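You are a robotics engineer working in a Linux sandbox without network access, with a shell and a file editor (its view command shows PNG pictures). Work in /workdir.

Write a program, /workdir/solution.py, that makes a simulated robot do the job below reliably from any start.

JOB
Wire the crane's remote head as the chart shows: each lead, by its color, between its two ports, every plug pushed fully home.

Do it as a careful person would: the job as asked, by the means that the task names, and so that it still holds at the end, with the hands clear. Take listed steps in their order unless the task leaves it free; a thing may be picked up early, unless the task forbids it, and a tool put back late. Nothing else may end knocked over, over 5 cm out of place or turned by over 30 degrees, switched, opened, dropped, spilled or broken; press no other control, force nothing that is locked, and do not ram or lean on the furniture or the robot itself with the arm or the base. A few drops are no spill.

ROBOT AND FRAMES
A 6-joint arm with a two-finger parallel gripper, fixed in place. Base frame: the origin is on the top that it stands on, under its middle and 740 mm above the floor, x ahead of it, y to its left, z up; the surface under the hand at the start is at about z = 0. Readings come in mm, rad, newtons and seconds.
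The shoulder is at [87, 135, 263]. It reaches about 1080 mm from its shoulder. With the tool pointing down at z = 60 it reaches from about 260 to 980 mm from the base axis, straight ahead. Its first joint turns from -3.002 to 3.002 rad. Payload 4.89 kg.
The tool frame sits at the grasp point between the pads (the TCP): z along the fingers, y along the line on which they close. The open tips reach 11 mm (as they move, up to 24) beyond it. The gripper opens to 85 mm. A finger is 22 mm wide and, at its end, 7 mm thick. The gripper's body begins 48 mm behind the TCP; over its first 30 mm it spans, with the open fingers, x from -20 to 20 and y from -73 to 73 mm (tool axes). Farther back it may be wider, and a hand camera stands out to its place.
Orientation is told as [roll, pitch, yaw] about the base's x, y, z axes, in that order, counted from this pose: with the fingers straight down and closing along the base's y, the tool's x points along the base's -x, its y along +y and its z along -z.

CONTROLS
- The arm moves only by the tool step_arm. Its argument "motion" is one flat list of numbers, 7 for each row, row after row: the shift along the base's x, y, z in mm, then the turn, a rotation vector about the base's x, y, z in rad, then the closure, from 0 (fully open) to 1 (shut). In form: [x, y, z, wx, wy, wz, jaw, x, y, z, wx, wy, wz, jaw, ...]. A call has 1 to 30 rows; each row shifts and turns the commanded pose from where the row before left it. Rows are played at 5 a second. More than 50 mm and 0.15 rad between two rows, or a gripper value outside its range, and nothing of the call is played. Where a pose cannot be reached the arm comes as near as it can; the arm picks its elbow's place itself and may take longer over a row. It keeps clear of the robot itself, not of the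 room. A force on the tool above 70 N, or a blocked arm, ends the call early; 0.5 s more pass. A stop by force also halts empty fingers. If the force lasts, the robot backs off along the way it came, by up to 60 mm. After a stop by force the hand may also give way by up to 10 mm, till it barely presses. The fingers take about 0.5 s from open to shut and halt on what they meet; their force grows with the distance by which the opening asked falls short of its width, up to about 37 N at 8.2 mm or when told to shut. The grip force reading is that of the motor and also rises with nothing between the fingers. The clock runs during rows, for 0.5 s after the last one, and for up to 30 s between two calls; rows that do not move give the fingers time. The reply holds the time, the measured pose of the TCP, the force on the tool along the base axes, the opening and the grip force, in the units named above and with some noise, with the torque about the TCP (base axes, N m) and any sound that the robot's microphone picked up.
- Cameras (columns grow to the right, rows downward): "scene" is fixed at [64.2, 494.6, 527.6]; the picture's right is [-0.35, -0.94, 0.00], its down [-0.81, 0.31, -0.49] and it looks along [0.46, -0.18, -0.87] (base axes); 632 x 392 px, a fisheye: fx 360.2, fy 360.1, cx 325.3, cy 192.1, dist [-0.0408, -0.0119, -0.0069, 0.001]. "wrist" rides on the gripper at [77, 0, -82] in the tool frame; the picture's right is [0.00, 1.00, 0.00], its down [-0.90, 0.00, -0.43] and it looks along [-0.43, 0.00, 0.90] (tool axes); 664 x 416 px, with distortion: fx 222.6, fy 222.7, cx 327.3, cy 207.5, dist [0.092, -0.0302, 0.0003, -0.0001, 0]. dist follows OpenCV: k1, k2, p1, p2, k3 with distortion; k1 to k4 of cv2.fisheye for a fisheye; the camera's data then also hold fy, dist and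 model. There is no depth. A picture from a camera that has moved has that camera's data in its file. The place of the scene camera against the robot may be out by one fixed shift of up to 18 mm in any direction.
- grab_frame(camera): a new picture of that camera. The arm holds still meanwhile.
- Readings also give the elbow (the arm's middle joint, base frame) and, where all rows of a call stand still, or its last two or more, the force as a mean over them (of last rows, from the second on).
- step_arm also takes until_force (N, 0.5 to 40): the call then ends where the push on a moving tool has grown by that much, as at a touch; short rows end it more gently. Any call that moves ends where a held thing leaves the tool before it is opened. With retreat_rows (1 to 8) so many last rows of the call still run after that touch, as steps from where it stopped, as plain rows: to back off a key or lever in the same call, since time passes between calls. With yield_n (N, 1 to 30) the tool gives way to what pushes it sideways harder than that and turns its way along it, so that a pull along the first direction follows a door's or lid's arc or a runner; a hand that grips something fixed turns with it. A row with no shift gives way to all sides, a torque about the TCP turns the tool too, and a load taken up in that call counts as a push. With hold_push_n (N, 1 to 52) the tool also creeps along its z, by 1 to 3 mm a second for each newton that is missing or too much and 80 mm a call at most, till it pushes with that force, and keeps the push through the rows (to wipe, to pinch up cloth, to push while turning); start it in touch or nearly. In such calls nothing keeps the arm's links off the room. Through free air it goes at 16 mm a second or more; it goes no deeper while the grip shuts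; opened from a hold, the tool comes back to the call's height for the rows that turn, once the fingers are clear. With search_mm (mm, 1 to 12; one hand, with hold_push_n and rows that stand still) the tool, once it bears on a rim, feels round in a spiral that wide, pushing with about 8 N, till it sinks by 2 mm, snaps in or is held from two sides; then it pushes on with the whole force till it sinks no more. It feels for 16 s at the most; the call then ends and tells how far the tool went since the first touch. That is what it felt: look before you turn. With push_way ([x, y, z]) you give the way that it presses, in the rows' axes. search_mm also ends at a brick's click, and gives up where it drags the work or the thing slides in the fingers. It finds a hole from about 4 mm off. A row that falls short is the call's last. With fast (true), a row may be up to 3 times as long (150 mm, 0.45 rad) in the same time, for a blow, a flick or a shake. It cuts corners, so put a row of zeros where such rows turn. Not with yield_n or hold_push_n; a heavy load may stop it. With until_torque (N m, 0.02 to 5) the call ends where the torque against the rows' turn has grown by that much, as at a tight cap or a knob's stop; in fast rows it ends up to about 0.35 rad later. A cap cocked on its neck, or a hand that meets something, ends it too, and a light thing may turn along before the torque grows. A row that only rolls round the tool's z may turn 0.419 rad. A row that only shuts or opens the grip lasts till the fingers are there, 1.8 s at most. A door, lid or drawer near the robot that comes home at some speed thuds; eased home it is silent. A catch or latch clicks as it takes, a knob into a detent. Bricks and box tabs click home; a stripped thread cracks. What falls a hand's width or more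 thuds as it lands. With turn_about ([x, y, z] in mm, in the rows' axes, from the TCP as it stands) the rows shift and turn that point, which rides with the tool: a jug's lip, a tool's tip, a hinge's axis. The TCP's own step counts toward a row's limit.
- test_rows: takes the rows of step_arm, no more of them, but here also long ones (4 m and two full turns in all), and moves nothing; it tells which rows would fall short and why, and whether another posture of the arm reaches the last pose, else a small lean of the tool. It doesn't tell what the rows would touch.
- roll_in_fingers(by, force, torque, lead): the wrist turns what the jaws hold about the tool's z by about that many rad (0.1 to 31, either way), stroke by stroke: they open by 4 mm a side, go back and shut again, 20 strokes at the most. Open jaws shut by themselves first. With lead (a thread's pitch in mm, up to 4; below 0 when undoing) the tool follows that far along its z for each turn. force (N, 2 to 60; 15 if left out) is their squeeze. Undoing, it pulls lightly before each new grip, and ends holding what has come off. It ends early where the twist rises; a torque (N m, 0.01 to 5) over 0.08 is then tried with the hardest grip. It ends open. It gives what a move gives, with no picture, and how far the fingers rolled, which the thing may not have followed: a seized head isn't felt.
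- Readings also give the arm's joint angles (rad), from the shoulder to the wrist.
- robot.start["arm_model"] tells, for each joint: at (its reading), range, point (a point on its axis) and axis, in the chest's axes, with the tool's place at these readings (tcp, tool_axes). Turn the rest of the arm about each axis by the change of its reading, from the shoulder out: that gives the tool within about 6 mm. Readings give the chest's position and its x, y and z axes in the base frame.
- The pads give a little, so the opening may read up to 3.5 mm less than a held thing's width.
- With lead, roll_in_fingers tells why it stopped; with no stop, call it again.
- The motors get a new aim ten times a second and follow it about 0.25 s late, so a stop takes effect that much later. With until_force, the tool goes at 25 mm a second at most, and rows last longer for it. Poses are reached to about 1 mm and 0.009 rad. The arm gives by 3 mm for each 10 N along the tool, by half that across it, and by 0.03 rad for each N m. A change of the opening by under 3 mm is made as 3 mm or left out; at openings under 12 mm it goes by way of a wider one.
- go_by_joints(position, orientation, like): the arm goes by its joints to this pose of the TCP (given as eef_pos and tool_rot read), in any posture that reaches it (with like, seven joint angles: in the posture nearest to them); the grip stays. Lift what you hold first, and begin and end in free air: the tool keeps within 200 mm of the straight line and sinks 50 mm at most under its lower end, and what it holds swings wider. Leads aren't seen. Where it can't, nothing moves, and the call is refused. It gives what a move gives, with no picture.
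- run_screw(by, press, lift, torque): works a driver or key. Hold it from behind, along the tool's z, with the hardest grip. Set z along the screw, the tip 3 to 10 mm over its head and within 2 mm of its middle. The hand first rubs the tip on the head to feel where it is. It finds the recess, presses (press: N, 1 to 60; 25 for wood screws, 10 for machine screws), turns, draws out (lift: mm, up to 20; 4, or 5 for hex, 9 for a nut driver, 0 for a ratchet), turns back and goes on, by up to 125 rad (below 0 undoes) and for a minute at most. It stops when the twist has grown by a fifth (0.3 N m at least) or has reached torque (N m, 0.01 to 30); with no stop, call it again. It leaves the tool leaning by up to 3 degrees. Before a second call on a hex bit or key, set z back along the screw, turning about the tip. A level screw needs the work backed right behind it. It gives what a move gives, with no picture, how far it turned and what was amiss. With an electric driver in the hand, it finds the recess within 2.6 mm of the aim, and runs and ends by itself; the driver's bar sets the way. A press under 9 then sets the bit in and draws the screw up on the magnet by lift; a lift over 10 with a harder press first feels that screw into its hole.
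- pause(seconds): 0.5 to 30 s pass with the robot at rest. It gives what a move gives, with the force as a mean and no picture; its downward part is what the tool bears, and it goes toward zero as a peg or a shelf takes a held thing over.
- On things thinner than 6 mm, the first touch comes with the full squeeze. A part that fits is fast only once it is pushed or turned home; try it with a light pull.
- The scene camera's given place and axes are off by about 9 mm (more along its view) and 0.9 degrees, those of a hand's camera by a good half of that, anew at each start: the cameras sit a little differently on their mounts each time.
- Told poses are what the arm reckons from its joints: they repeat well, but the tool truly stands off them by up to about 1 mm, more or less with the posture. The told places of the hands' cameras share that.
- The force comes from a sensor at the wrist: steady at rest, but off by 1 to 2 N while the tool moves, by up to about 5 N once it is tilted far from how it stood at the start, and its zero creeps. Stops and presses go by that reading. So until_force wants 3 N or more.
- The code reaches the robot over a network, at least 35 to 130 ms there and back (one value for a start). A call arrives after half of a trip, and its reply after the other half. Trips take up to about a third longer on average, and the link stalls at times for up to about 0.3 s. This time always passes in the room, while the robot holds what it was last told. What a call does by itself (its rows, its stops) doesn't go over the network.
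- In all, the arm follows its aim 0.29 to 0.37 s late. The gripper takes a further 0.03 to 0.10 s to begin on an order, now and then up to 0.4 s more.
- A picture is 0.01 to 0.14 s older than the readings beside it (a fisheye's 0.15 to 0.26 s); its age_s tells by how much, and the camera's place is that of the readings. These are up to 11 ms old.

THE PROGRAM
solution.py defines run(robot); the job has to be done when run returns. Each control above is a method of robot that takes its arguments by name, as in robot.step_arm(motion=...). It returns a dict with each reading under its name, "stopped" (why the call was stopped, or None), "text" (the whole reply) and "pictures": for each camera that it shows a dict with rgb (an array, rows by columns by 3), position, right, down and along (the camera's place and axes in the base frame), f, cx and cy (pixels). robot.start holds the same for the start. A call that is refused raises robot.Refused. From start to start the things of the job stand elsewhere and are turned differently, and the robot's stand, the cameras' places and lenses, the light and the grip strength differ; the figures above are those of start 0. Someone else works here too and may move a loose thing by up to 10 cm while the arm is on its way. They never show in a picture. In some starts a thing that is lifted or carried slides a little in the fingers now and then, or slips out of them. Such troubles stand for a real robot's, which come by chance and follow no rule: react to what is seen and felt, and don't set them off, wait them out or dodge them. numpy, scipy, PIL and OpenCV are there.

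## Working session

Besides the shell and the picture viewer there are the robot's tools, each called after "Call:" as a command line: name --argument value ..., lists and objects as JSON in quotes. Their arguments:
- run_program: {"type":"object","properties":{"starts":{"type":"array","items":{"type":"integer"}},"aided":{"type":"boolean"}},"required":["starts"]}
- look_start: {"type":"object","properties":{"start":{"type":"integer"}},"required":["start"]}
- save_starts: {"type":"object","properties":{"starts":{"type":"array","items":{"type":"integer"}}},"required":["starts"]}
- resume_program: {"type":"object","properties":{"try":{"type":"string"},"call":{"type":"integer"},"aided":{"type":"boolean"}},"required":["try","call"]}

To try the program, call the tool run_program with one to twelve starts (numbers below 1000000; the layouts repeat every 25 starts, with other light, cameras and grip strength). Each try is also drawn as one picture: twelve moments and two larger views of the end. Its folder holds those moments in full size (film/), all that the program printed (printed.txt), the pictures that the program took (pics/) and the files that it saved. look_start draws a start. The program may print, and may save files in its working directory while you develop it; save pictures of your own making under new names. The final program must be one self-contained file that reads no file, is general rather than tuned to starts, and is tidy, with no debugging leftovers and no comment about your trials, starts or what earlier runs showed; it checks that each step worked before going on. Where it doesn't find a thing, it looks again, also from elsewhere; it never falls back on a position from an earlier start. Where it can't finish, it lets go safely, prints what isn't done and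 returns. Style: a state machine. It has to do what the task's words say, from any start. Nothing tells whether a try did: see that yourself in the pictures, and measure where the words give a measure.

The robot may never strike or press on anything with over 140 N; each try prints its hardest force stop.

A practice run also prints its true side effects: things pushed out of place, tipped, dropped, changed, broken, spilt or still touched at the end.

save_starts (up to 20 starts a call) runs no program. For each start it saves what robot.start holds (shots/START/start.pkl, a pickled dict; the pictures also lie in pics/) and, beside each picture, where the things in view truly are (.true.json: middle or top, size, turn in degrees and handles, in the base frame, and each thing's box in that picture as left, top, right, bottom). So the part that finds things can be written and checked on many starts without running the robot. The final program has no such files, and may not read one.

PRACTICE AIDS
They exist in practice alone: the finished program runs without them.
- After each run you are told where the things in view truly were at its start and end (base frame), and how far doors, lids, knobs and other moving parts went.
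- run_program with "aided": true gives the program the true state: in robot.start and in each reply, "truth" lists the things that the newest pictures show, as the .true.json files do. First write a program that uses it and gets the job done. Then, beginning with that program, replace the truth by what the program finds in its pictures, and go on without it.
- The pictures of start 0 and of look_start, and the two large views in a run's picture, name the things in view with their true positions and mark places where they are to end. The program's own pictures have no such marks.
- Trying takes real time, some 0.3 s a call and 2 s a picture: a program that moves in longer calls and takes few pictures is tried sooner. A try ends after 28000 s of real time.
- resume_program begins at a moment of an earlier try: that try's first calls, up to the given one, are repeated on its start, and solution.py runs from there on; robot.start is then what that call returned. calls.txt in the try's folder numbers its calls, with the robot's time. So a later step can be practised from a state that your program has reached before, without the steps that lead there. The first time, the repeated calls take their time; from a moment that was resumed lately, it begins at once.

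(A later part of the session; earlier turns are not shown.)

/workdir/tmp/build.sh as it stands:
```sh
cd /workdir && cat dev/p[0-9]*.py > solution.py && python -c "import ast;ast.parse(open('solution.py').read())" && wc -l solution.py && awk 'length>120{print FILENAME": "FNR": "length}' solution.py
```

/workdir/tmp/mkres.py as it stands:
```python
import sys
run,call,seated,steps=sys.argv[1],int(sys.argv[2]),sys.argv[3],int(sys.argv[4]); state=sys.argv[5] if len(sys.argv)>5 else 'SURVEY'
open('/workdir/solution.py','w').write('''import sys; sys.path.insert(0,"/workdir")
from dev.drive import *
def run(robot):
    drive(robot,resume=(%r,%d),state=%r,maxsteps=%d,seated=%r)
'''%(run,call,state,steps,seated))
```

```bash
cd /workdir && sed -n 1200,1770p solution.py
```

```text
                return self.clear_away(self.in_way_of(colour)[0])
            if plugs:
                return self.aim_for_port(*self.first_end(plugs))
        return self.stir(colours)

    def clear_away(self, plug):
        """Sets out to park the whole lead of a plug that is in the way, or else to move it a little."""
        plugs = self.search(plug.colour)
        self.overhead = bool(plugs and not self.anchors(plug.colour))
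        self.plug = self.first_end(plugs)[0] if self.overhead else plug
        return State.INSPECT if plugs else State.FIND_CABLE

    def stir(self, colours):
        """With no plug ready to go in: moves an awkward one, or draws a hidden one out by its cable."""
        missing = [colour for colour in colours if not self.loose_plugs(colour)]
        filled = {port for colour in missing for port in self.open_ports(colour) if self.feels_home(port)}
        self.seated |= filled
        options = self.awkward[::-1] + [self.likely_stretch(colour) for colour in missing if not filled]
        if not options:
            return State.SURVEY
        self.plug = options[self.tries["moves"] % len(options)]
        self.tries.update(["moves", ("moves", self.plug.colour)])
        if isinstance(self.plug, Stretch):
            self.mistaken = []
            return State.FIND_CABLE
        return State.INSPECT if self.tries["moves", self.plug.colour] % 3 else State.FIND_CABLE

    def likely_stretch(self, colour):
        """Where to look for a lead's cable: out from its seated plug, or else along the row; elsewhere each time."""
        count = self.tries["cable", colour]
        places = [anchor + (80 + 60 * (count % 3)) * self.outward for anchor in self.anchors(colour)]
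        places = places or [self.rig.point(*spot) for spot in MAIN_SPOTS + MORE_SPOTS]
        return Stretch(colour, places[count % len(places)], 0.0)

    def is_hooked(self, inner, outer):
        """Whether a lead runs round another one so that only a lift by its outer plug draws it free."""
        u, v, _ = self.rig.local(np.mean([plug.centre - 65 * heading(plug.yaw) for plug in (inner, outer)], 0))
        on_top = dict.fromkeys((inner, outer))
        for along, out in LEAD_VIEWS:
            survey = self.survey_over(u + along, v + out, 165)
            on_top.update({plug: starts_on_top(plug, survey) for plug in on_top if on_top[plug] is None})
            if None not in on_top.values():
                break
        return bool(on_top[outer] and not on_top[inner])

    def first_end(self, plugs):
        """The plug by which to take a lead, and whether the lead is hooked round another one."""
        hooked = len(plugs) == 2 and self.is_hooked(*plugs)
        return plugs[-1 if hooked != (plugs[0].colour in self.snagged) else 0], hooked

    def aim_for_port(self, plug, hooked):
        """Picks the port that keeps the lead's bend, and whether the lead must first be lifted clear."""
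        colour, mates = plug.colour, self.mates(plug)
        apart = mates[0].centre - plug.centre if mates else np.zeros(3)
        left = plug.axes[:, 1] if np.linalg.norm(apart) < 130 else heading(self.rig.angle)
        self.plug, self.port = plug, self.open_ports(colour)[-1 if apart @ left > 0 else 0]
        hemmed_in = any(in_loop(self.rig, port.colour, end.centre) for port in self.seated for end in [plug] + mates)
        self.overhead = not self.anchors(colour) and (
            hooked or hemmed_in or not mates or among(mates[0], self.awkward) or colour in self.snagged)
        return State.INSPECT

    # ---- taking a plug

    def loop_side(self):
        """To which side along the row the lead must bend from its seated plug; 0 if it has none."""
        return sum(np.sign(self.open_ports(port.colour)[0].u - port.u)
                   for port in self.seated if port.colour == self.plug.colour)

    def swing(self):
        """The turn that points the plug at its port and leaves the lead as a plain loop."""
        bias = self.loop_side() * np.radians(60)
        return wrap(self.rig.inward - self.plug.yaw + bias) - bias

    def grasps(self):
        if self.port:
            return list(plugging_grasps(self.plug, self.swing(), seated_plug(self.rig, self.port).centre))
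        return list(moving_grasps(self.plug))

    def way_to_port(self, grasp, gap=0.0):
        if not self.port:
            return []
        hold = grasp.hold(grasp.place, turned(*grasp.angles))
        return [self.holding_pose(hold, 70, CARRY_HEIGHT), self.holding_pose(hold, gap)]

    def has_room(self, grasp):
        """Whether hand and arm keep clear of the devices, at the plug and at its port."""
        return (clearance(self.rig, grasp.place, grasp.angles, grasp.opening, self.seated) > 2.5
                and all(clearance(self.rig, *pose, grasp.plug.section[0]) > -1 for pose in self.way_to_port(grasp)))

    def best_grasp(self, options, most_fouling):
        """The best grasp that the arm can make and follow up, or None."""
        options = sorted(((grasp, drawback + 120 * self.misses[grasp.kind]) for grasp, drawback in options),
                         key=lambda option: option[1])
        barred = []
        while True:
            cost, best = np.inf, None
            for grasp, drawback in options:
                if (drawback < cost and tuple(grasp.angles) not in barred and self.has_room(grasp)
                        and (fouling := grasp.fouling(self.close_ups)) < most_fouling
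                        and drawback + max(0, fouling - 60) < cost):
                    cost, best = drawback + max(0, fouling - 60), grasp
            if not best or self.arm.reaches((best.place + 55 * UP, best.angles), (best.place, best.angles),
                                            *self.way_to_port(best, -PUSH_DEPTH)):
                return best
            barred.append(tuple(best.angles))

    def inspect(self):
        """Looks at the plug from three sides and plans the grasp."""
        plug, options = self.plug, self.grasps()
        self.survey_round(plug.centre, options[0][0].yaw if options else self.arm.yaw_near(plug.yaw, plug.centre))
        found = plug_at(plug.colour, plug.centre, self.close_ups)
        found = found and posed(found, self.close_ups)
        if not found or found.match < LEAST_MATCH + 0.05:
            self.mistaken.append(plug)
            self.awkward = [other for other in self.awkward if not among(other, [plug])]
            return State.CHOOSE
        self.seen, self.plug = found, found.flat() if found.on_side else found
        self.chosen = self.best_grasp(self.grasps(), PLUGGING_FOULING if self.port else MOVING_FOULING)
        if self.chosen:
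            return State.GRASP
        self.awkward.append(plug)
        return State.CHOOSE if self.port or self.overhead else State.FIND_CABLE

    def find_cable(self):
        """Plans to take the lead by its cable, near a plug that can't be taken; it looks from a new side each time."""
        plug = self.plug
        u, v, _ = self.rig.local(plug.centre)
        point = self.rig.point(u, max(v, 70), 0)
        turn = self.tries["cable", plug.colour] * np.pi / 2
        self.tries["cable", plug.colour] += 1
        self.survey_round(point, self.arm.yaw_near(self.rig.inward + turn, point))
        stretches = [stretch for stretch in find_stretches(plug.colour, self.close_ups, self.rig, point)
                     if stretch.centre[2] < 15
                     or all(np.linalg.norm(stretch.centre - anchor) > 150 for anchor in self.anchors(plug.colour))]
        self.chosen = self.best_grasp(cable_grasps(stretches, plug), CABLE_FOULING)
        if self.chosen:
            self.plug = self.chosen.plug
            return State.GRASP
        self.tries[plug.colour] += 1
        return State.SURVEY

    def look_again(self):
        """Corrects the grasp by a picture from just over the plug; False if the plug isn't as it was."""
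        grasp, survey = self.chosen, Survey(self.arm.look(), self.rig)
        seen, reverse = (refine(replace(self.seen, yaw=self.seen.yaw + half), [survey], (2, 2, 0, 0.05, 0))
                         for half in (0, np.pi))
        if seen.match < max(LEAST_MATCH, reverse.match - 0.03) or np.linalg.norm(seen.centre - self.seen.centre) > 5:
            self.tries["doubts"] += 1
            return self.tries["doubts"] % 3 == 0
        if not seen.on_side:
            self.plug = refine(grasp.plug, self.close_ups + [survey], (2, 2, 0, 0.05, 0))
            self.chosen = replace(grasp, plug=self.plug, yaw=grasp.yaw + wrap(self.plug.yaw - grasp.plug.yaw))
        return True

    def grasp(self):
        arm, grasp = self.arm, self.chosen
        by_cable = isinstance(self.plug, Stretch)
        arm.closure = 1 - grasp.opening / FULL_OPENING
        self.tries[self.plug.colour] += 1
        self.misses[grasp.kind] += 1
        if not (self.travel(grasp.place + 60 * UP, grasp.angles)
                and arm.move(grasp.place + 25 * UP, step=15, until_force=6) and (by_cable or self.look_again())):
            return self.back_off()
        grasp = self.chosen
        arm.move(grasp.place + 14 * UP, grasp.angles)
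        if not arm.move(grasp.place, step=3, until_force=6):
            arm.shift(1.5 * UP)
        arm.set_opening(0)
        self.held = grasp.hold(arm.place, arm.axes)
        if arm.opening < 3 and not by_cable:
            return self.back_off()
        width, height = self.plug.section
        if self.overhead and not self.port and arm.opening > height - 2:
            return State.PARK
        if width > height and height - 1 < arm.opening < (width + height) / 2:
            return State.TIP
        if self.port and arm.place[2] < grasp.place[2] + 4 and self.holds():
            return State.CARRY
        return State.PUT_DOWN

    def back_off(self):
        """Leaves a grasp that came to nothing; a lead that is missed time and again is taken at another place."""
        colour = self.plug.colour
        self.tries["missed", colour] += 1
        if self.tries["missed", colour] % 3 == 0:
            self.snagged ^= {colour}
        return self.let_go()

    def holds(self):
        """Whether the fingers hold the plug as it must go in; a round nose goes in at any roll."""
        width = self.plug.section[0]
        return width - 1.5 < self.arm.opening < width + (6.5 if self.plug.colour == "red" else 1.5)

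    def held_centre(self):
        return self.arm.place + self.arm.axes @ self.held.offset

    # ---- laying down

    def resting_place(self, spot, angles):
        """Where the hand sets what it holds on the table at a spot."""
        axes, width = turned(*angles), self.arm.opening
        place = spot - axes @ self.held.offset
        by_fingers = finger_drop(axes, width + 8) + finger_reach(width) * axes[2, 2]
        by_plug = self.plug.section[1] / 2 - (axes @ self.held.offset)[2]
        return np.r_[place[:2], max(by_fingers, by_plug) + 1]

    def strain(self, place, angles):
        """What speaks against a pose: that it is hard to reach, or tight."""
        room = clearance(self.rig, place, angles, self.chosen.opening, self.seated)
        return 20 * overreach(place, angles) + 40 * max(0, 12 - room)

    def clear_spot(self, angles):
        """A place near the held plug with room for the fingers and the hand, and in no lead's way."""
        rig, colour, start = self.rig, self.plug.colour, self.held_centre() * [1, 1, 0]
        by_cable = isinstance(self.plug, Stretch)
        axes = turned(angles[0] + self.plug.yaw - self.held.yaw)
        area = np.stack(np.meshgrid(np.arange(-18, 31, 3), np.arange(-30, 31, 3), [3]), -1).reshape(-1, 3) @ axes.T
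        mates = [] if by_cable else self.mates(self.plug)
        loops = {port.colour for port in self.seated} - {colour}
        homeward = 0.5 * self.tries["laid", colour] * bool(self.anchors(colour) and not by_cable)
        home = rig.point(self.open_ports(colour)[0].u, 150)
        tethers = [(anchor, max(150, np.linalg.norm(start - anchor)) if by_cable else 250)
                   for anchor in self.anchors(colour)]

        def drawback(spot):
            (u, v, _), place = rig.local(spot), self.resting_place(spot, angles)
            return (3 * covered(spot + area, self.surveys + self.close_ups).sum()
                    + abs(np.linalg.norm(spot - start) - 90 * by_cable)
                    - 0.4 * (spot - start) @ axes[:, 0] * (not by_cable)
                    + 10 * max(0, (150 if by_cable else 90) - v) + 2 * max(0, v - 260) + 5 * max(0, abs(u + 110) - 330)
                    + self.strain(place, angles) + homeward * np.linalg.norm(spot - home)
                    + sum(50 * max(0, np.linalg.norm(spot - anchor) - slack) for anchor, slack in tethers)
                    + sum(400 * (np.prod((np.array([start, spot]) - mate.centre) @ mate.axes[:, 1]) < 0)
                          + 10 * max(0, 45 - np.linalg.norm(spot - mate.centre)) for mate in mates)
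                    + sum(300 * in_loop(rig, loop, spot - 20 * self.outward) for loop in loops))

        return min((start + distance * heading(turn) for distance in (30, 45, 60, 80, 100, 125, 150, 180, 220)
                    for turn in np.arange(20) * np.pi / 10), key=drawback)

    def laying_angles(self, yaw, roll):
        """The hand's angles for laying the plug down, turned toward yaw as far as the wrist allows."""
        middle = self.arm.free_yaw(self.arm.place)
        return np.clip(yaw, middle - WRIST_RANGE, middle + WRIST_RANGE), self.held.lean, roll

    def lay(self, spot, angles, height):
        """Carries what the fingers hold at a height over the table, and sets it on a spot."""
        arm = self.arm
        self.tries["laid", self.plug.colour] += 1
        arm.closure = 1.0
        arm.shift(max(0, height + 25 - arm.place[2]) * UP + 3 * self.outward, step=6)
        self.travel(self.resting_place(spot, angles) + height * UP, angles, step=10, until_force=MOST_PULL)
        arm.move(self.resting_place(self.held_centre(), arm.angles), step=4, until_force=6)

    def put_down(self):
        """Lays what the fingers hold on a clear spot; the plug of a begun lead is turned toward its port."""
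        arm, by_cable = self.arm, isinstance(self.plug, Stretch)
        if not self.port:
            self.misses[self.chosen.kind] -= 1
        if arm.opening > 3 or by_cable:
            yaw = arm.angles[0]
            if self.anchors(self.plug.colour) and not by_cable:
                yaw += np.clip(self.held.yaw + self.swing() - yaw, -0.8, 0.8)
            angles = self.laying_angles(yaw, self.held.roll)
            self.lay(self.clear_spot(angles), angles, 18 if arm.place[2] < 45 else 55)
        return self.let_go()

    def put_back(self):
        """Lays a plug where it was taken from, as its lead has slack for that."""
        if self.arm.opening > 3:
            self.lay(self.plug.centre, (self.held.yaw, self.held.lean, self.held.roll), 40)
        return self.let_go()

    def drawn_out(self, angles, bend):
        """A clear spot for the held plug, a little to one side and so far from its mate that the lead lies open."""
        anchor = self.anchors(self.plug.colour)[0] * [1, 1, 0]
        area = np.stack(np.meshgrid(*[np.arange(-36, 37, 3)] * 2, [3]), -1).reshape(-1, 3)
        turns = np.radians(np.arange(-40, 41, 10))

        def spot(turn):
            return anchor + DRAWN_SPAN * heading(self.rig.inward + np.pi + turn - bend * np.radians(10))

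        return spot(min(turns, key=lambda turn: covered(spot(turn) + area, self.surveys).sum() + 40 * abs(turn)
                        + self.strain(self.resting_place(spot(turn), angles), angles)))

    def draw_taut(self):
        """Straightens a begun lead by a light pull away from its seated plug."""
        arm, held, anchor = self.arm, self.held, self.anchors(self.plug.colour)[0]
        yaw = held.yaw + self.swing() + self.loop_side() * np.pi

        def pose(turn, span):
            place = anchor + span * heading(self.rig.inward + np.pi + turn) + 50 * UP
            return place, self.laying_angles(yaw + turn, held.roll)

        turn = min(np.radians(np.arange(-50, 51, 10)), key=lambda turn: self.strain(*pose(turn, LEAD_SPAN))
                   + 40 * abs(turn) + 100 * abs(self.laying_angles(yaw + turn, 0.0)[0] - yaw - turn))
        arm.shift(55 * UP, step=6)
        if self.travel(*pose(turn, DRAWN_SPAN), step=10, until_force=MOST_PULL):
            arm.move(*pose(turn, LEAD_SPAN), step=1.5, until_force=LIGHT_PULL)
            arm.move(*pose(turn, DRAWN_SPAN), step=15)

    def tip(self):
        """Rolls a plug that lay on its side onto a face.

        A lead that stands up in an arch rolls its plug back. So a begun one is drawn out, straightened if need be
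        and bent to either side in turn, and a loose one is soon laid out anew, by either end in turn.
        """
        side, colour = self.loop_side(), self.plug.colour
        count = self.tries["tips", colour, side]
        self.tries["tips", colour, side] += 1
        bend = (side or 1) * (-1) ** count
        way = -bend * (-1) ** (count // 2 * abs(side)) * np.sign(np.cos(self.held.yaw - self.plug.yaw))
        if side and count % 3 == 1:
            self.draw_taut()
        elif not side and count % 4:
            if not self.lay_out(way * TIPPING_ROLL, (60, 75)):
                return State.PUT_BACK
            if count % 4 == 2:
                self.snagged.add(colour)
            return self.slide_off()
        yaw = self.held.yaw + (self.swing() + side * np.pi - bend * np.pi / 4) * abs(side)
        for turn, roll in product((0.0, -0.6 * side or 0.6), (way * TIPPING_ROLL, -way * TIPPING_ROLL)):
            angles = self.laying_angles(yaw + turn, roll)
            spot = self.drawn_out(angles, bend) if side else self.clear_spot(angles)
            if not self.strain(self.resting_place(spot, angles), angles):
                self.misses[self.chosen.kind] -= 1
                self.lay(spot, angles, 55)
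                return self.slide_off()
        return State.PUT_DOWN

    def slide_off(self):
        """Lets go of a tipped plug, drawing the slanted fingers back along themselves."""
        self.arm.set_opening(self.arm.opening + 8)
        self.arm.shift(35 * self.arm.axes[:, 2], step=5)
        return self.let_go()

    def let_go(self):
        self.arm.set_opening(self.chosen.opening)
        self.rise()
        return State.SURVEY

    # ---- lifting a lead clear

    def lane(self, end, angles, yaw):
        """Where to dangle a lead so as to pay it out along yaw toward end, and what speaks against that place."""
        wanted = np.r_[end[:2], HANGING_HEIGHT] - LANE_LENGTH * heading(yaw)
        area = np.stack(np.meshgrid(*[np.arange(-80, 81, 4)] * 2, [3 - HANGING_HEIGHT]), -1).reshape(-1, 3)
        place = within_reach(wanted, angles)
        return place, 4 * np.linalg.norm(place - wanted) + 0.2 * covered(place + area, self.surveys).sum()

    def way_overhead(self, end, angles, yaw, bulge=0.0):
        """Poses that lift the whole lead clear of the others and pay it out along yaw toward end."""
        u, v, _ = self.rig.local(self.arm.aim)
        top, hanging = self.rig.point(u, max(v, 160), HANGING_HEIGHT), self.lane(end, angles, yaw)[0]
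        return [(within_reach(top, self.arm.angles), self.arm.angles), (hanging, angles),
                (within_reach((hanging + end) / 2 + 50 * UP + bulge * self.outward, angles), angles)]

    def draw_along(self, way):
        """Carries the plug through the poses; False if it slips out or its lead snags."""
        self.snagged.discard(self.plug.colour)
        for pose in way:
            arrived = self.travel(*pose, step=20, until_force=MOST_PULL)
            if self.arm.opening < min(self.plug.section) - 2:
                return False
            if not arrived:
                self.snagged.add(self.plug.colour)
                return False
        return True

    def parking_pose(self, spot, yaw, roll):
        """The hand's pose that lays the held plug on a spot, pointing along yaw."""
        angles = (self.arm.yaw_near(yaw + self.held.yaw - self.plug.yaw, spot), self.held.lean, roll)
        return self.resting_place(spot, angles), angles

    def parking_drawback(self, spot, yaw, roll):
        place, angles = self.parking_pose(spot, yaw, roll)
        hanging, drawback = self.lane(place, angles, yaw)
        strip = np.stack(np.meshgrid(np.arange(-200, 45, 4), np.arange(-36, 37, 4), [3]), -1).reshape(-1, 3)
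        u, v, _ = self.rig.local(np.array([spot, hanging])).T
        home = np.mean([port.u for port in self.open_ports(self.plug.colour)])
        return (drawback + 0.5 * covered(spot + strip @ turned(yaw).T, self.surveys).sum()
                + self.strain(place, angles) + 15 * abs(angles[0] - self.arm.angles[0])
                + 500 * (abs(angles[0] - self.arm.free_yaw(spot)) > WRIST_RANGE - 0.5)
                + np.sum(3 * np.maximum(0, abs(v - 310) - 25) + 0.3 * abs(u - home)))

    def lay_out(self, roll, slants):
        """Lifts the held lead clear and lays it beyond where the loops will lie; False if it slips out or snags.

        The plug comes to point away from the row by one of the slants, in degrees.
        """
        arm, rig = self.arm, self.rig
        options = [(rig.point(u, v), rig.inward + way * np.radians(slant)) for u, v, way, slant
                   in product(range(-450, 151, 50), (270, 310, 350), (-1, 1), slants)]
        spot, yaw = min(options, key=lambda option: self.parking_drawback(*option, roll))
        place, angles = self.parking_pose(spot, yaw, roll)
        self.misses[self.chosen.kind] -= 1
        arm.shift((CARRY_HEIGHT - self.plug.centre[2]) * UP, step=15)
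        if not self.draw_along(self.way_overhead(place, angles, yaw, 110) + [(place + 25 * UP, angles)]):
            return False
        arm.move(place, step=4, until_force=6)
        return True

    def park(self):
        """Takes the held lead out of the others' way and lays it along the row."""
        return self.let_go() if self.lay_out(self.held.roll, (75, 90, 105)) else State.PUT_BACK

    # ---- plugging in

    def holding_pose(self, hold, gap, height=PORT_HEIGHT):
        """The hand's pose that brings a plug, held so, before its port, gap short of home."""
        centre = seated_plug(self.rig, self.port, gap).centre + (height - PORT_HEIGHT) * UP
        angles = (hold.yaw + self.swing(), hold.lean, hold.roll)
        return centre - turned(*angles) @ hold.offset, angles

    def gap(self):
        """How far the held plug is from home."""
        return self.rig.local(self.held_centre())[1] - BODY_LENGTH / 2

    def carry(self):
        arm, colour = self.arm, self.plug.colour
        arm.shift((CARRY_HEIGHT - self.plug.centre[2]) * UP, step=15)
        way = [self.holding_pose(self.held, 70, CARRY_HEIGHT),
               self.holding_pose(self.held, NOSES[colour][0] + 14, PORT_HEIGHT + 14)]
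        if self.overhead:
            yaw = min(self.rig.inward + np.radians(np.arange(-60, 61, 10)),
                      key=lambda yaw: 60 * abs(yaw - self.rig.inward) + self.lane(*way[0], yaw)[1])
            way = self.way_overhead(*way[0], yaw) + way
        if not self.draw_along(way):
            return State.PUT_BACK
        return State.INSERT if self.holds() and not self.needs_regrasp() else State.PUT_DOWN

    def needs_regrasp(self):
        """A broad plug that was taken aslant would wedge, so it is laid before its port and taken anew."""
        return self.plug.colour == "white" and self.chosen.roll != 0 and self.tries["laid", "white"] < MOST_REGRASPS

    def at_rim(self):
        return self.gap() > NOSES[self.port.colour][0] - 2.8

    def nudge(self, rest):
        """Goes a short step toward the port; gives the push, counted from the force at rest."""
        self.arm.play([np.r_[-2.5 * self.outward, 0, 0, 0], np.zeros(6), np.zeros(6)])
        return (self.arm.force - rest) @ self.outward

    @property
    def snapped(self):
        return "snap" in self.arm.heard

    def grip_to_push(self):
        excess = self.arm.reading["grip_force"] - BROAD_GRIP
        if self.plug.colour == "white" and excess > 0:
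            self.arm.set_opening(self.plug.section[0] - SQUEEZE_TRAVEL + excess / SQUEEZE)

    def push_home(self, rest):
        """Pushes on in short steps till the plug has snapped in and is home, or is stopped before."""
        for _ in range(14):
            before = self.gap()
            push = self.nudge(rest)
            on_rim = before - self.gap() < 0.55 and self.at_rim()
            if push > 19 or push > 9 and (self.snapped or on_rim) or self.gap() < -3:
                break

    def press(self, rows, force, **options):
        """Plays rows under a steady push toward the port."""
        arm = self.arm
        arm.play(rows, hold_push_n=force, push_way=(-self.outward).tolist(), **options)
        arm.aim, arm.aim_axes, arm.angles = arm.place, arm.axes, arm.measured_angles()

    def rock(self):
        """Rocks a wedged plug up and down about its tip, pushing all the while."""
        self.arm.set_opening(0)
        for way in (1, -1, -1, 1) * 3:
            if self.snapped or self.gap() < -7:
                break
            tip = self.held_centre() - (BODY_LENGTH / 2 + NOSES[self.port.colour][0]) * self.outward
            rows = [np.r_[0, 0, 0, way * np.radians(2) * heading(self.rig.angle)]] * 4
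            self.press(rows, 18, turn_about=(tip - self.arm.place).tolist())
        if self.snapped:
            self.press(np.zeros((3, 6)), 15)

    def insert(self):
        """Pushes the plug in; feels round for the hole if it meets the rim, and rocks it if it wedges."""
        arm, gap = self.arm, NOSES[self.port.colour][0] + 4
        arm.move(*self.holding_pose(self.held, gap), step=10)
        arm.shift(seated_plug(self.rig, self.port, gap).centre - self.held_centre())
        self.grip_to_push()
        arm.heard.discard("snap")
        rest = arm.force
        self.push_home(rest)
        if not self.snapped and self.at_rim():
            arm.move(arm.place + self.outward)
            self.press(np.zeros((3, 6)), 10, search_mm=5)
            if not self.snapped:
                self.push_home(rest)
        if not self.snapped and not self.at_rim():
            self.rock()
        if not self.snapped:
            arm.move(arm.place + 25 * self.outward, step=6)
            return State.PUT_DOWN
        self.misses[self.chosen.kind] -= 1
        self.release(rest)
        return State.CHECK_PORT

    def release(self, rest):
        """Eases the push on a seated plug, opens the fingers and lifts the hand."""
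        arm = self.arm
        arm.shift(self.outward * max(0.0, (arm.force - rest) @ self.outward - 3) / GIVE)
        arm.set_opening(arm.opening + 14)
        self.rise()

    def pushing_grasp(self, port):
        """Where the hand pushes a seated plug from, leaning as little as the arm's reach allows; None if it can't.

        The broad plug is pushed by its shoulders, with the fingers astride its cable, and the others in a grip.
        """
        plug = seated_plug(self.rig, port)
        back, play = ((BODY_LENGTH + FINGER_WIDTH) / 2 + 5, 5.0) if port.colour == "white" else (4.0, 0.0)
        for lean in np.radians([0, 10, 20]):
            grasp = Grasp(plug, self.arm.yaw_near(plug.yaw, plug.centre), lean, 0.0, back, 3.0, plug.section[0] + 14)
            if self.arm.reaches((grasp.place + 50 * UP, grasp.angles), (grasp.place, grasp.angles),
                                (grasp.place - (play + PUSH_DEPTH) * self.outward, grasp.angles)):
                return grasp
        return None

    def feels_home(self, port):
        """Pushes the port's plug to a firm stop; where the fingers can't get there, it looks."""
        arm, grasp, broad = self.arm, self.pushing_grasp(port), port.colour == "white"
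        if grasp:
            arm.closure = 1 - grasp.opening / FULL_OPENING
        if not (grasp and self.travel(grasp.place + 50 * UP, grasp.angles)
                and arm.move(grasp.place, step=8, until_force=5)):
            self.rise()
            return self.looks_seated(port)
        rest = arm.force
        arm.set_opening(ASTRIDE_OPENING if broad else 0)
        firm = (broad or arm.opening > grasp.plug.section[0] - 2.5) and any(self.nudge(rest) > 17 for _ in range(8))
        self.release(rest)
        return firm

    def press_home(self):
        """Pushes each seated plug once more, as the work on the others may have drawn it back a little."""
        self.seated = {port for port in PORTS if port in self.seated and self.feels_home(port)}
        return State.CHECK_ALL

    # ---- ending

    def recover(self):
        """After a state has failed: sets down what the fingers hold and takes the job up again."""
        arm = self.arm
        arm.aim, arm.aim_axes, arm.angles = arm.place, arm.axes, arm.measured_angles()
        if arm.reading["grip_force"] > 10 and self.held:
            arm.move(self.resting_place(self.held_centre(), arm.angles), step=4, until_force=6)
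            self.let_go()
        if self.tries["troubles"] >= MOST_TROUBLES:
            return State.FINISH
        return State.SURVEY if self.surveys else State.FIND_DEVICES

    def finish(self):
        self.arm.set_opening(FULL_OPENING)
        if self.rig:
            u, v, z = self.rig.local(self.arm.place)
            self.arm.move(self.rig.point(u, max(v, 180), max(z, 220)), (self.arm.angles[0], 0.0))
        return State.END


def run(robot):
    job, state = Job(robot), State.FIND_DEVICES
    while state is not State.END:
        state = job.step(state)
    missing = [f"{port.colour} plug in {port}" for port in PORTS if port not in job.seated]
    print("Not done: " + ", ".join(missing) if missing else "All eight plugs are home.")
```

```bash
cd /workdir && cp solution.py old/sol_081.py && sed -n 240,256p runs/080_start515/calls.txt | cut -c1-200; ls runs/080_start515
```

```text
240 403.4 s step_arm
241 404.7 s step_arm
242 405.8 s step_arm
243 407.1 s step_arm
244 408.6 s step_arm
245 415.1 s step_arm
246 416.2 s step_arm
247 416.4 s grab_frame
248 418.1 s step_arm
249 418.2 s grab_frame
250 420.2 s step_arm
251 420.3 s grab_frame
252 422.4 s step_arm
253 422.5 s grab_frame
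254 426.9 s step_arm
255 427.0 s grab_frame
256 428.5 s step_arm
cal.pkl
calls.txt
film
film.png
pics
printed.txt
solution.py
```

```bash
cd /workdir && python tmp/mkres.py 080_start515 247 r7 60 && cat solution.py && cat tmp/lg.py
```

```text
import sys; sys.path.insert(0,"/workdir")
from dev.drive import *
def run(robot):
    drive(robot,resume=('080_start515',247),state='SURVEY',maxsteps=60,seated='r7')
import sys,re,glob
d=glob.glob('/workdir/runs/'+sys.argv[1])[0]; lo=int(sys.argv[2]) if len(sys.argv)>2 else 0; hi=int(sys.argv[3]) if len(sys.argv)>3 else 9999; line=''
for l in open(d+'/log.txt'):
    l=re.sub(r' *cpu[\d.]+','',l.rstrip())
    m=re.match(r'\[(\d+)\|(\d+)\] (\w+) -> (\w+) ?(.*)',l)
    if not m: continue
    c=int(m.group(1)); s,n,x=m.group(3,4,5); x=x.strip()
    if not lo<=c<=hi or s in('CHOOSE','FIND_DEVICES','MEASURE_PORTS'): continue
    if s=='SURVEY': print(line); line='[%s|%s]'%m.group(1,2)+(' '+x+' ::' if len(sys.argv)>4 else '')
    elif s in('INSPECT','FIND_CABLE'): line+=' #%s '%m.group(2)+x
    elif s=='GRASP': line+=' G'+x+('' if n!='SURVEY' else ' MISS')
    elif s=='CARRY': line+=' C'+x+('' if n=='INSERT' else ' STOP')
    elif s=='INSERT': line+=' I '+x
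    elif s=='CHECK_PORT': line+=' ok '+x
    else: line+=' '+s+' '+x
print(line)
```

Call:
resume_program --try "080_start515" --call 247 --aided true

```text
start 515: the program ran to its end; ended at 1004 s after 404 calls; force stops 0; side effects: none; picture: runs/081_start515/film.png
truly, at the start (base frame, mm): red lead middle [303.0, -865.0, 3.0]; red plug middle [379.0, -778.0, 6.0], turned -28.0 degrees; red plug middle [333.0, -754.0, 6.0], turned -28.0 degrees; green lead middle [433.0, -835.0, 3.0]; green plug middle [456.0, -706.0, 7.0], turned 1.0 degrees; green plug middle [404.0, -707.0, 7.0], turned 1.0 degrees; blue lead middle [283.0, -381.0, 4.0]; blue plug middle [353.0, -484.0, 7.0], turned -146.0 degrees; blue plug middle [310.0, -513.0, 7.0], turned -146.0 degrees; white lead middle [305.0, -495.0, 3.0]; white plug middle [336.0, -606.0, 6.0], turned -178.0 degrees; white plug middle [284.0, -608.0, 6.0], turned -178.0 degrees; wiring chart middle [-19.0, -570.0, 183.0], turned 90.0 degrees
truly, at the end (base frame, mm): red lead middle [350.0, -804.0, 22.0]; red plug middle [241.0, -750.0, 40.0], turned 90.0 degrees; red plug middle [241.0, -855.0, 40.0], turned 90.0 degrees; green lead middle [362.0, -614.0, 20.0]; green plug middle [239.0, -535.0, 40.0], turned 90.0 degrees; green plug middle [239.0, -690.0, 40.0], turned 90.0 degrees; blue lead middle [358.0, -569.0, 19.0]; blue plug middle [240.0, -630.0, 40.0], turned 90.0 degrees; blue plug middle [239.0, -475.0, 40.0], turned 90.0 degrees; white lead middle [332.0, -359.0, 21.0]; white plug middle [242.0, -300.0, 40.0], turned 90.0 degrees; white plug middle [241.0, -415.0, 40.0], turned 90.0 degrees
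w:? feel-275:0 w:tug w:mv w:slid W G G B B | 8 {}
```

```bash
cd /workdir && python tmp/lg.py 081_start515; sh tmp/build.sh; python tmp/unused.py; cmp solution.py old/sol_081.py && echo same; mkdir -p old/dev081; cp dev/*.py old/dev081/
```

```text
[247|0] #3 W(-1,309,11) h84 m0.79 ERR(-3,464,4) dy48 tp0 >-275 #12 Wc(-407,81,6) h31 >aside {L0 b0 op22 f5 c16} Gw3.2 PUT_DOWN to(-359,146)
[303|15] #18 W(-331,42,7) h40 m0.91 >-275 {L0 r-13 b4 op36 sw-40 f0 c4} Gw21.9 C STOP PUT_DOWN to(-275,99) TIP
[332|22] #25 W(-280,90,7) h52 m0.92 >-275 {L20 b2 op36 sw-52 f0 c23} Gw21.2 C(0.7,0.0,-0.2) p0 I -0.3:13 ok 
[373|31] #35 G(24,173,7) h-89 m0.92 >0 {FL-18 b2 op30 sw89 f0 c59} Gw14.8 C(1.3,-0.2,0.4) p0 I 0.1:10S ok 
[415|41] #45 G(6,237,7) h-106 m0.84 >-155 {FL-33 b0 op30 sw106 f0 c43} Gw14.8 C(0.4,0.0,-0.3) p0 I -0.1:14 ok 
[458|51] #58 B(-1,310,9) h89 m0.84 p-10 >-60 {L0 b4 op30 sw-89 f0 c144} Gw15.1 C(-0.2,-0.3,0.9) p2 I -0.8:9S ok 
[507|64] #68 B(-306,301,7) h-108 m0.83 >-215 {FL-33 b0 op30 sw108 f0 c96} Gw15.1 C(1.4,0.4,-0.5) p0 I 1.0:10S ok 
[549|74] PRESS_HOME  CHECK_ALL  FINISH 
1768 solution.py
same
```

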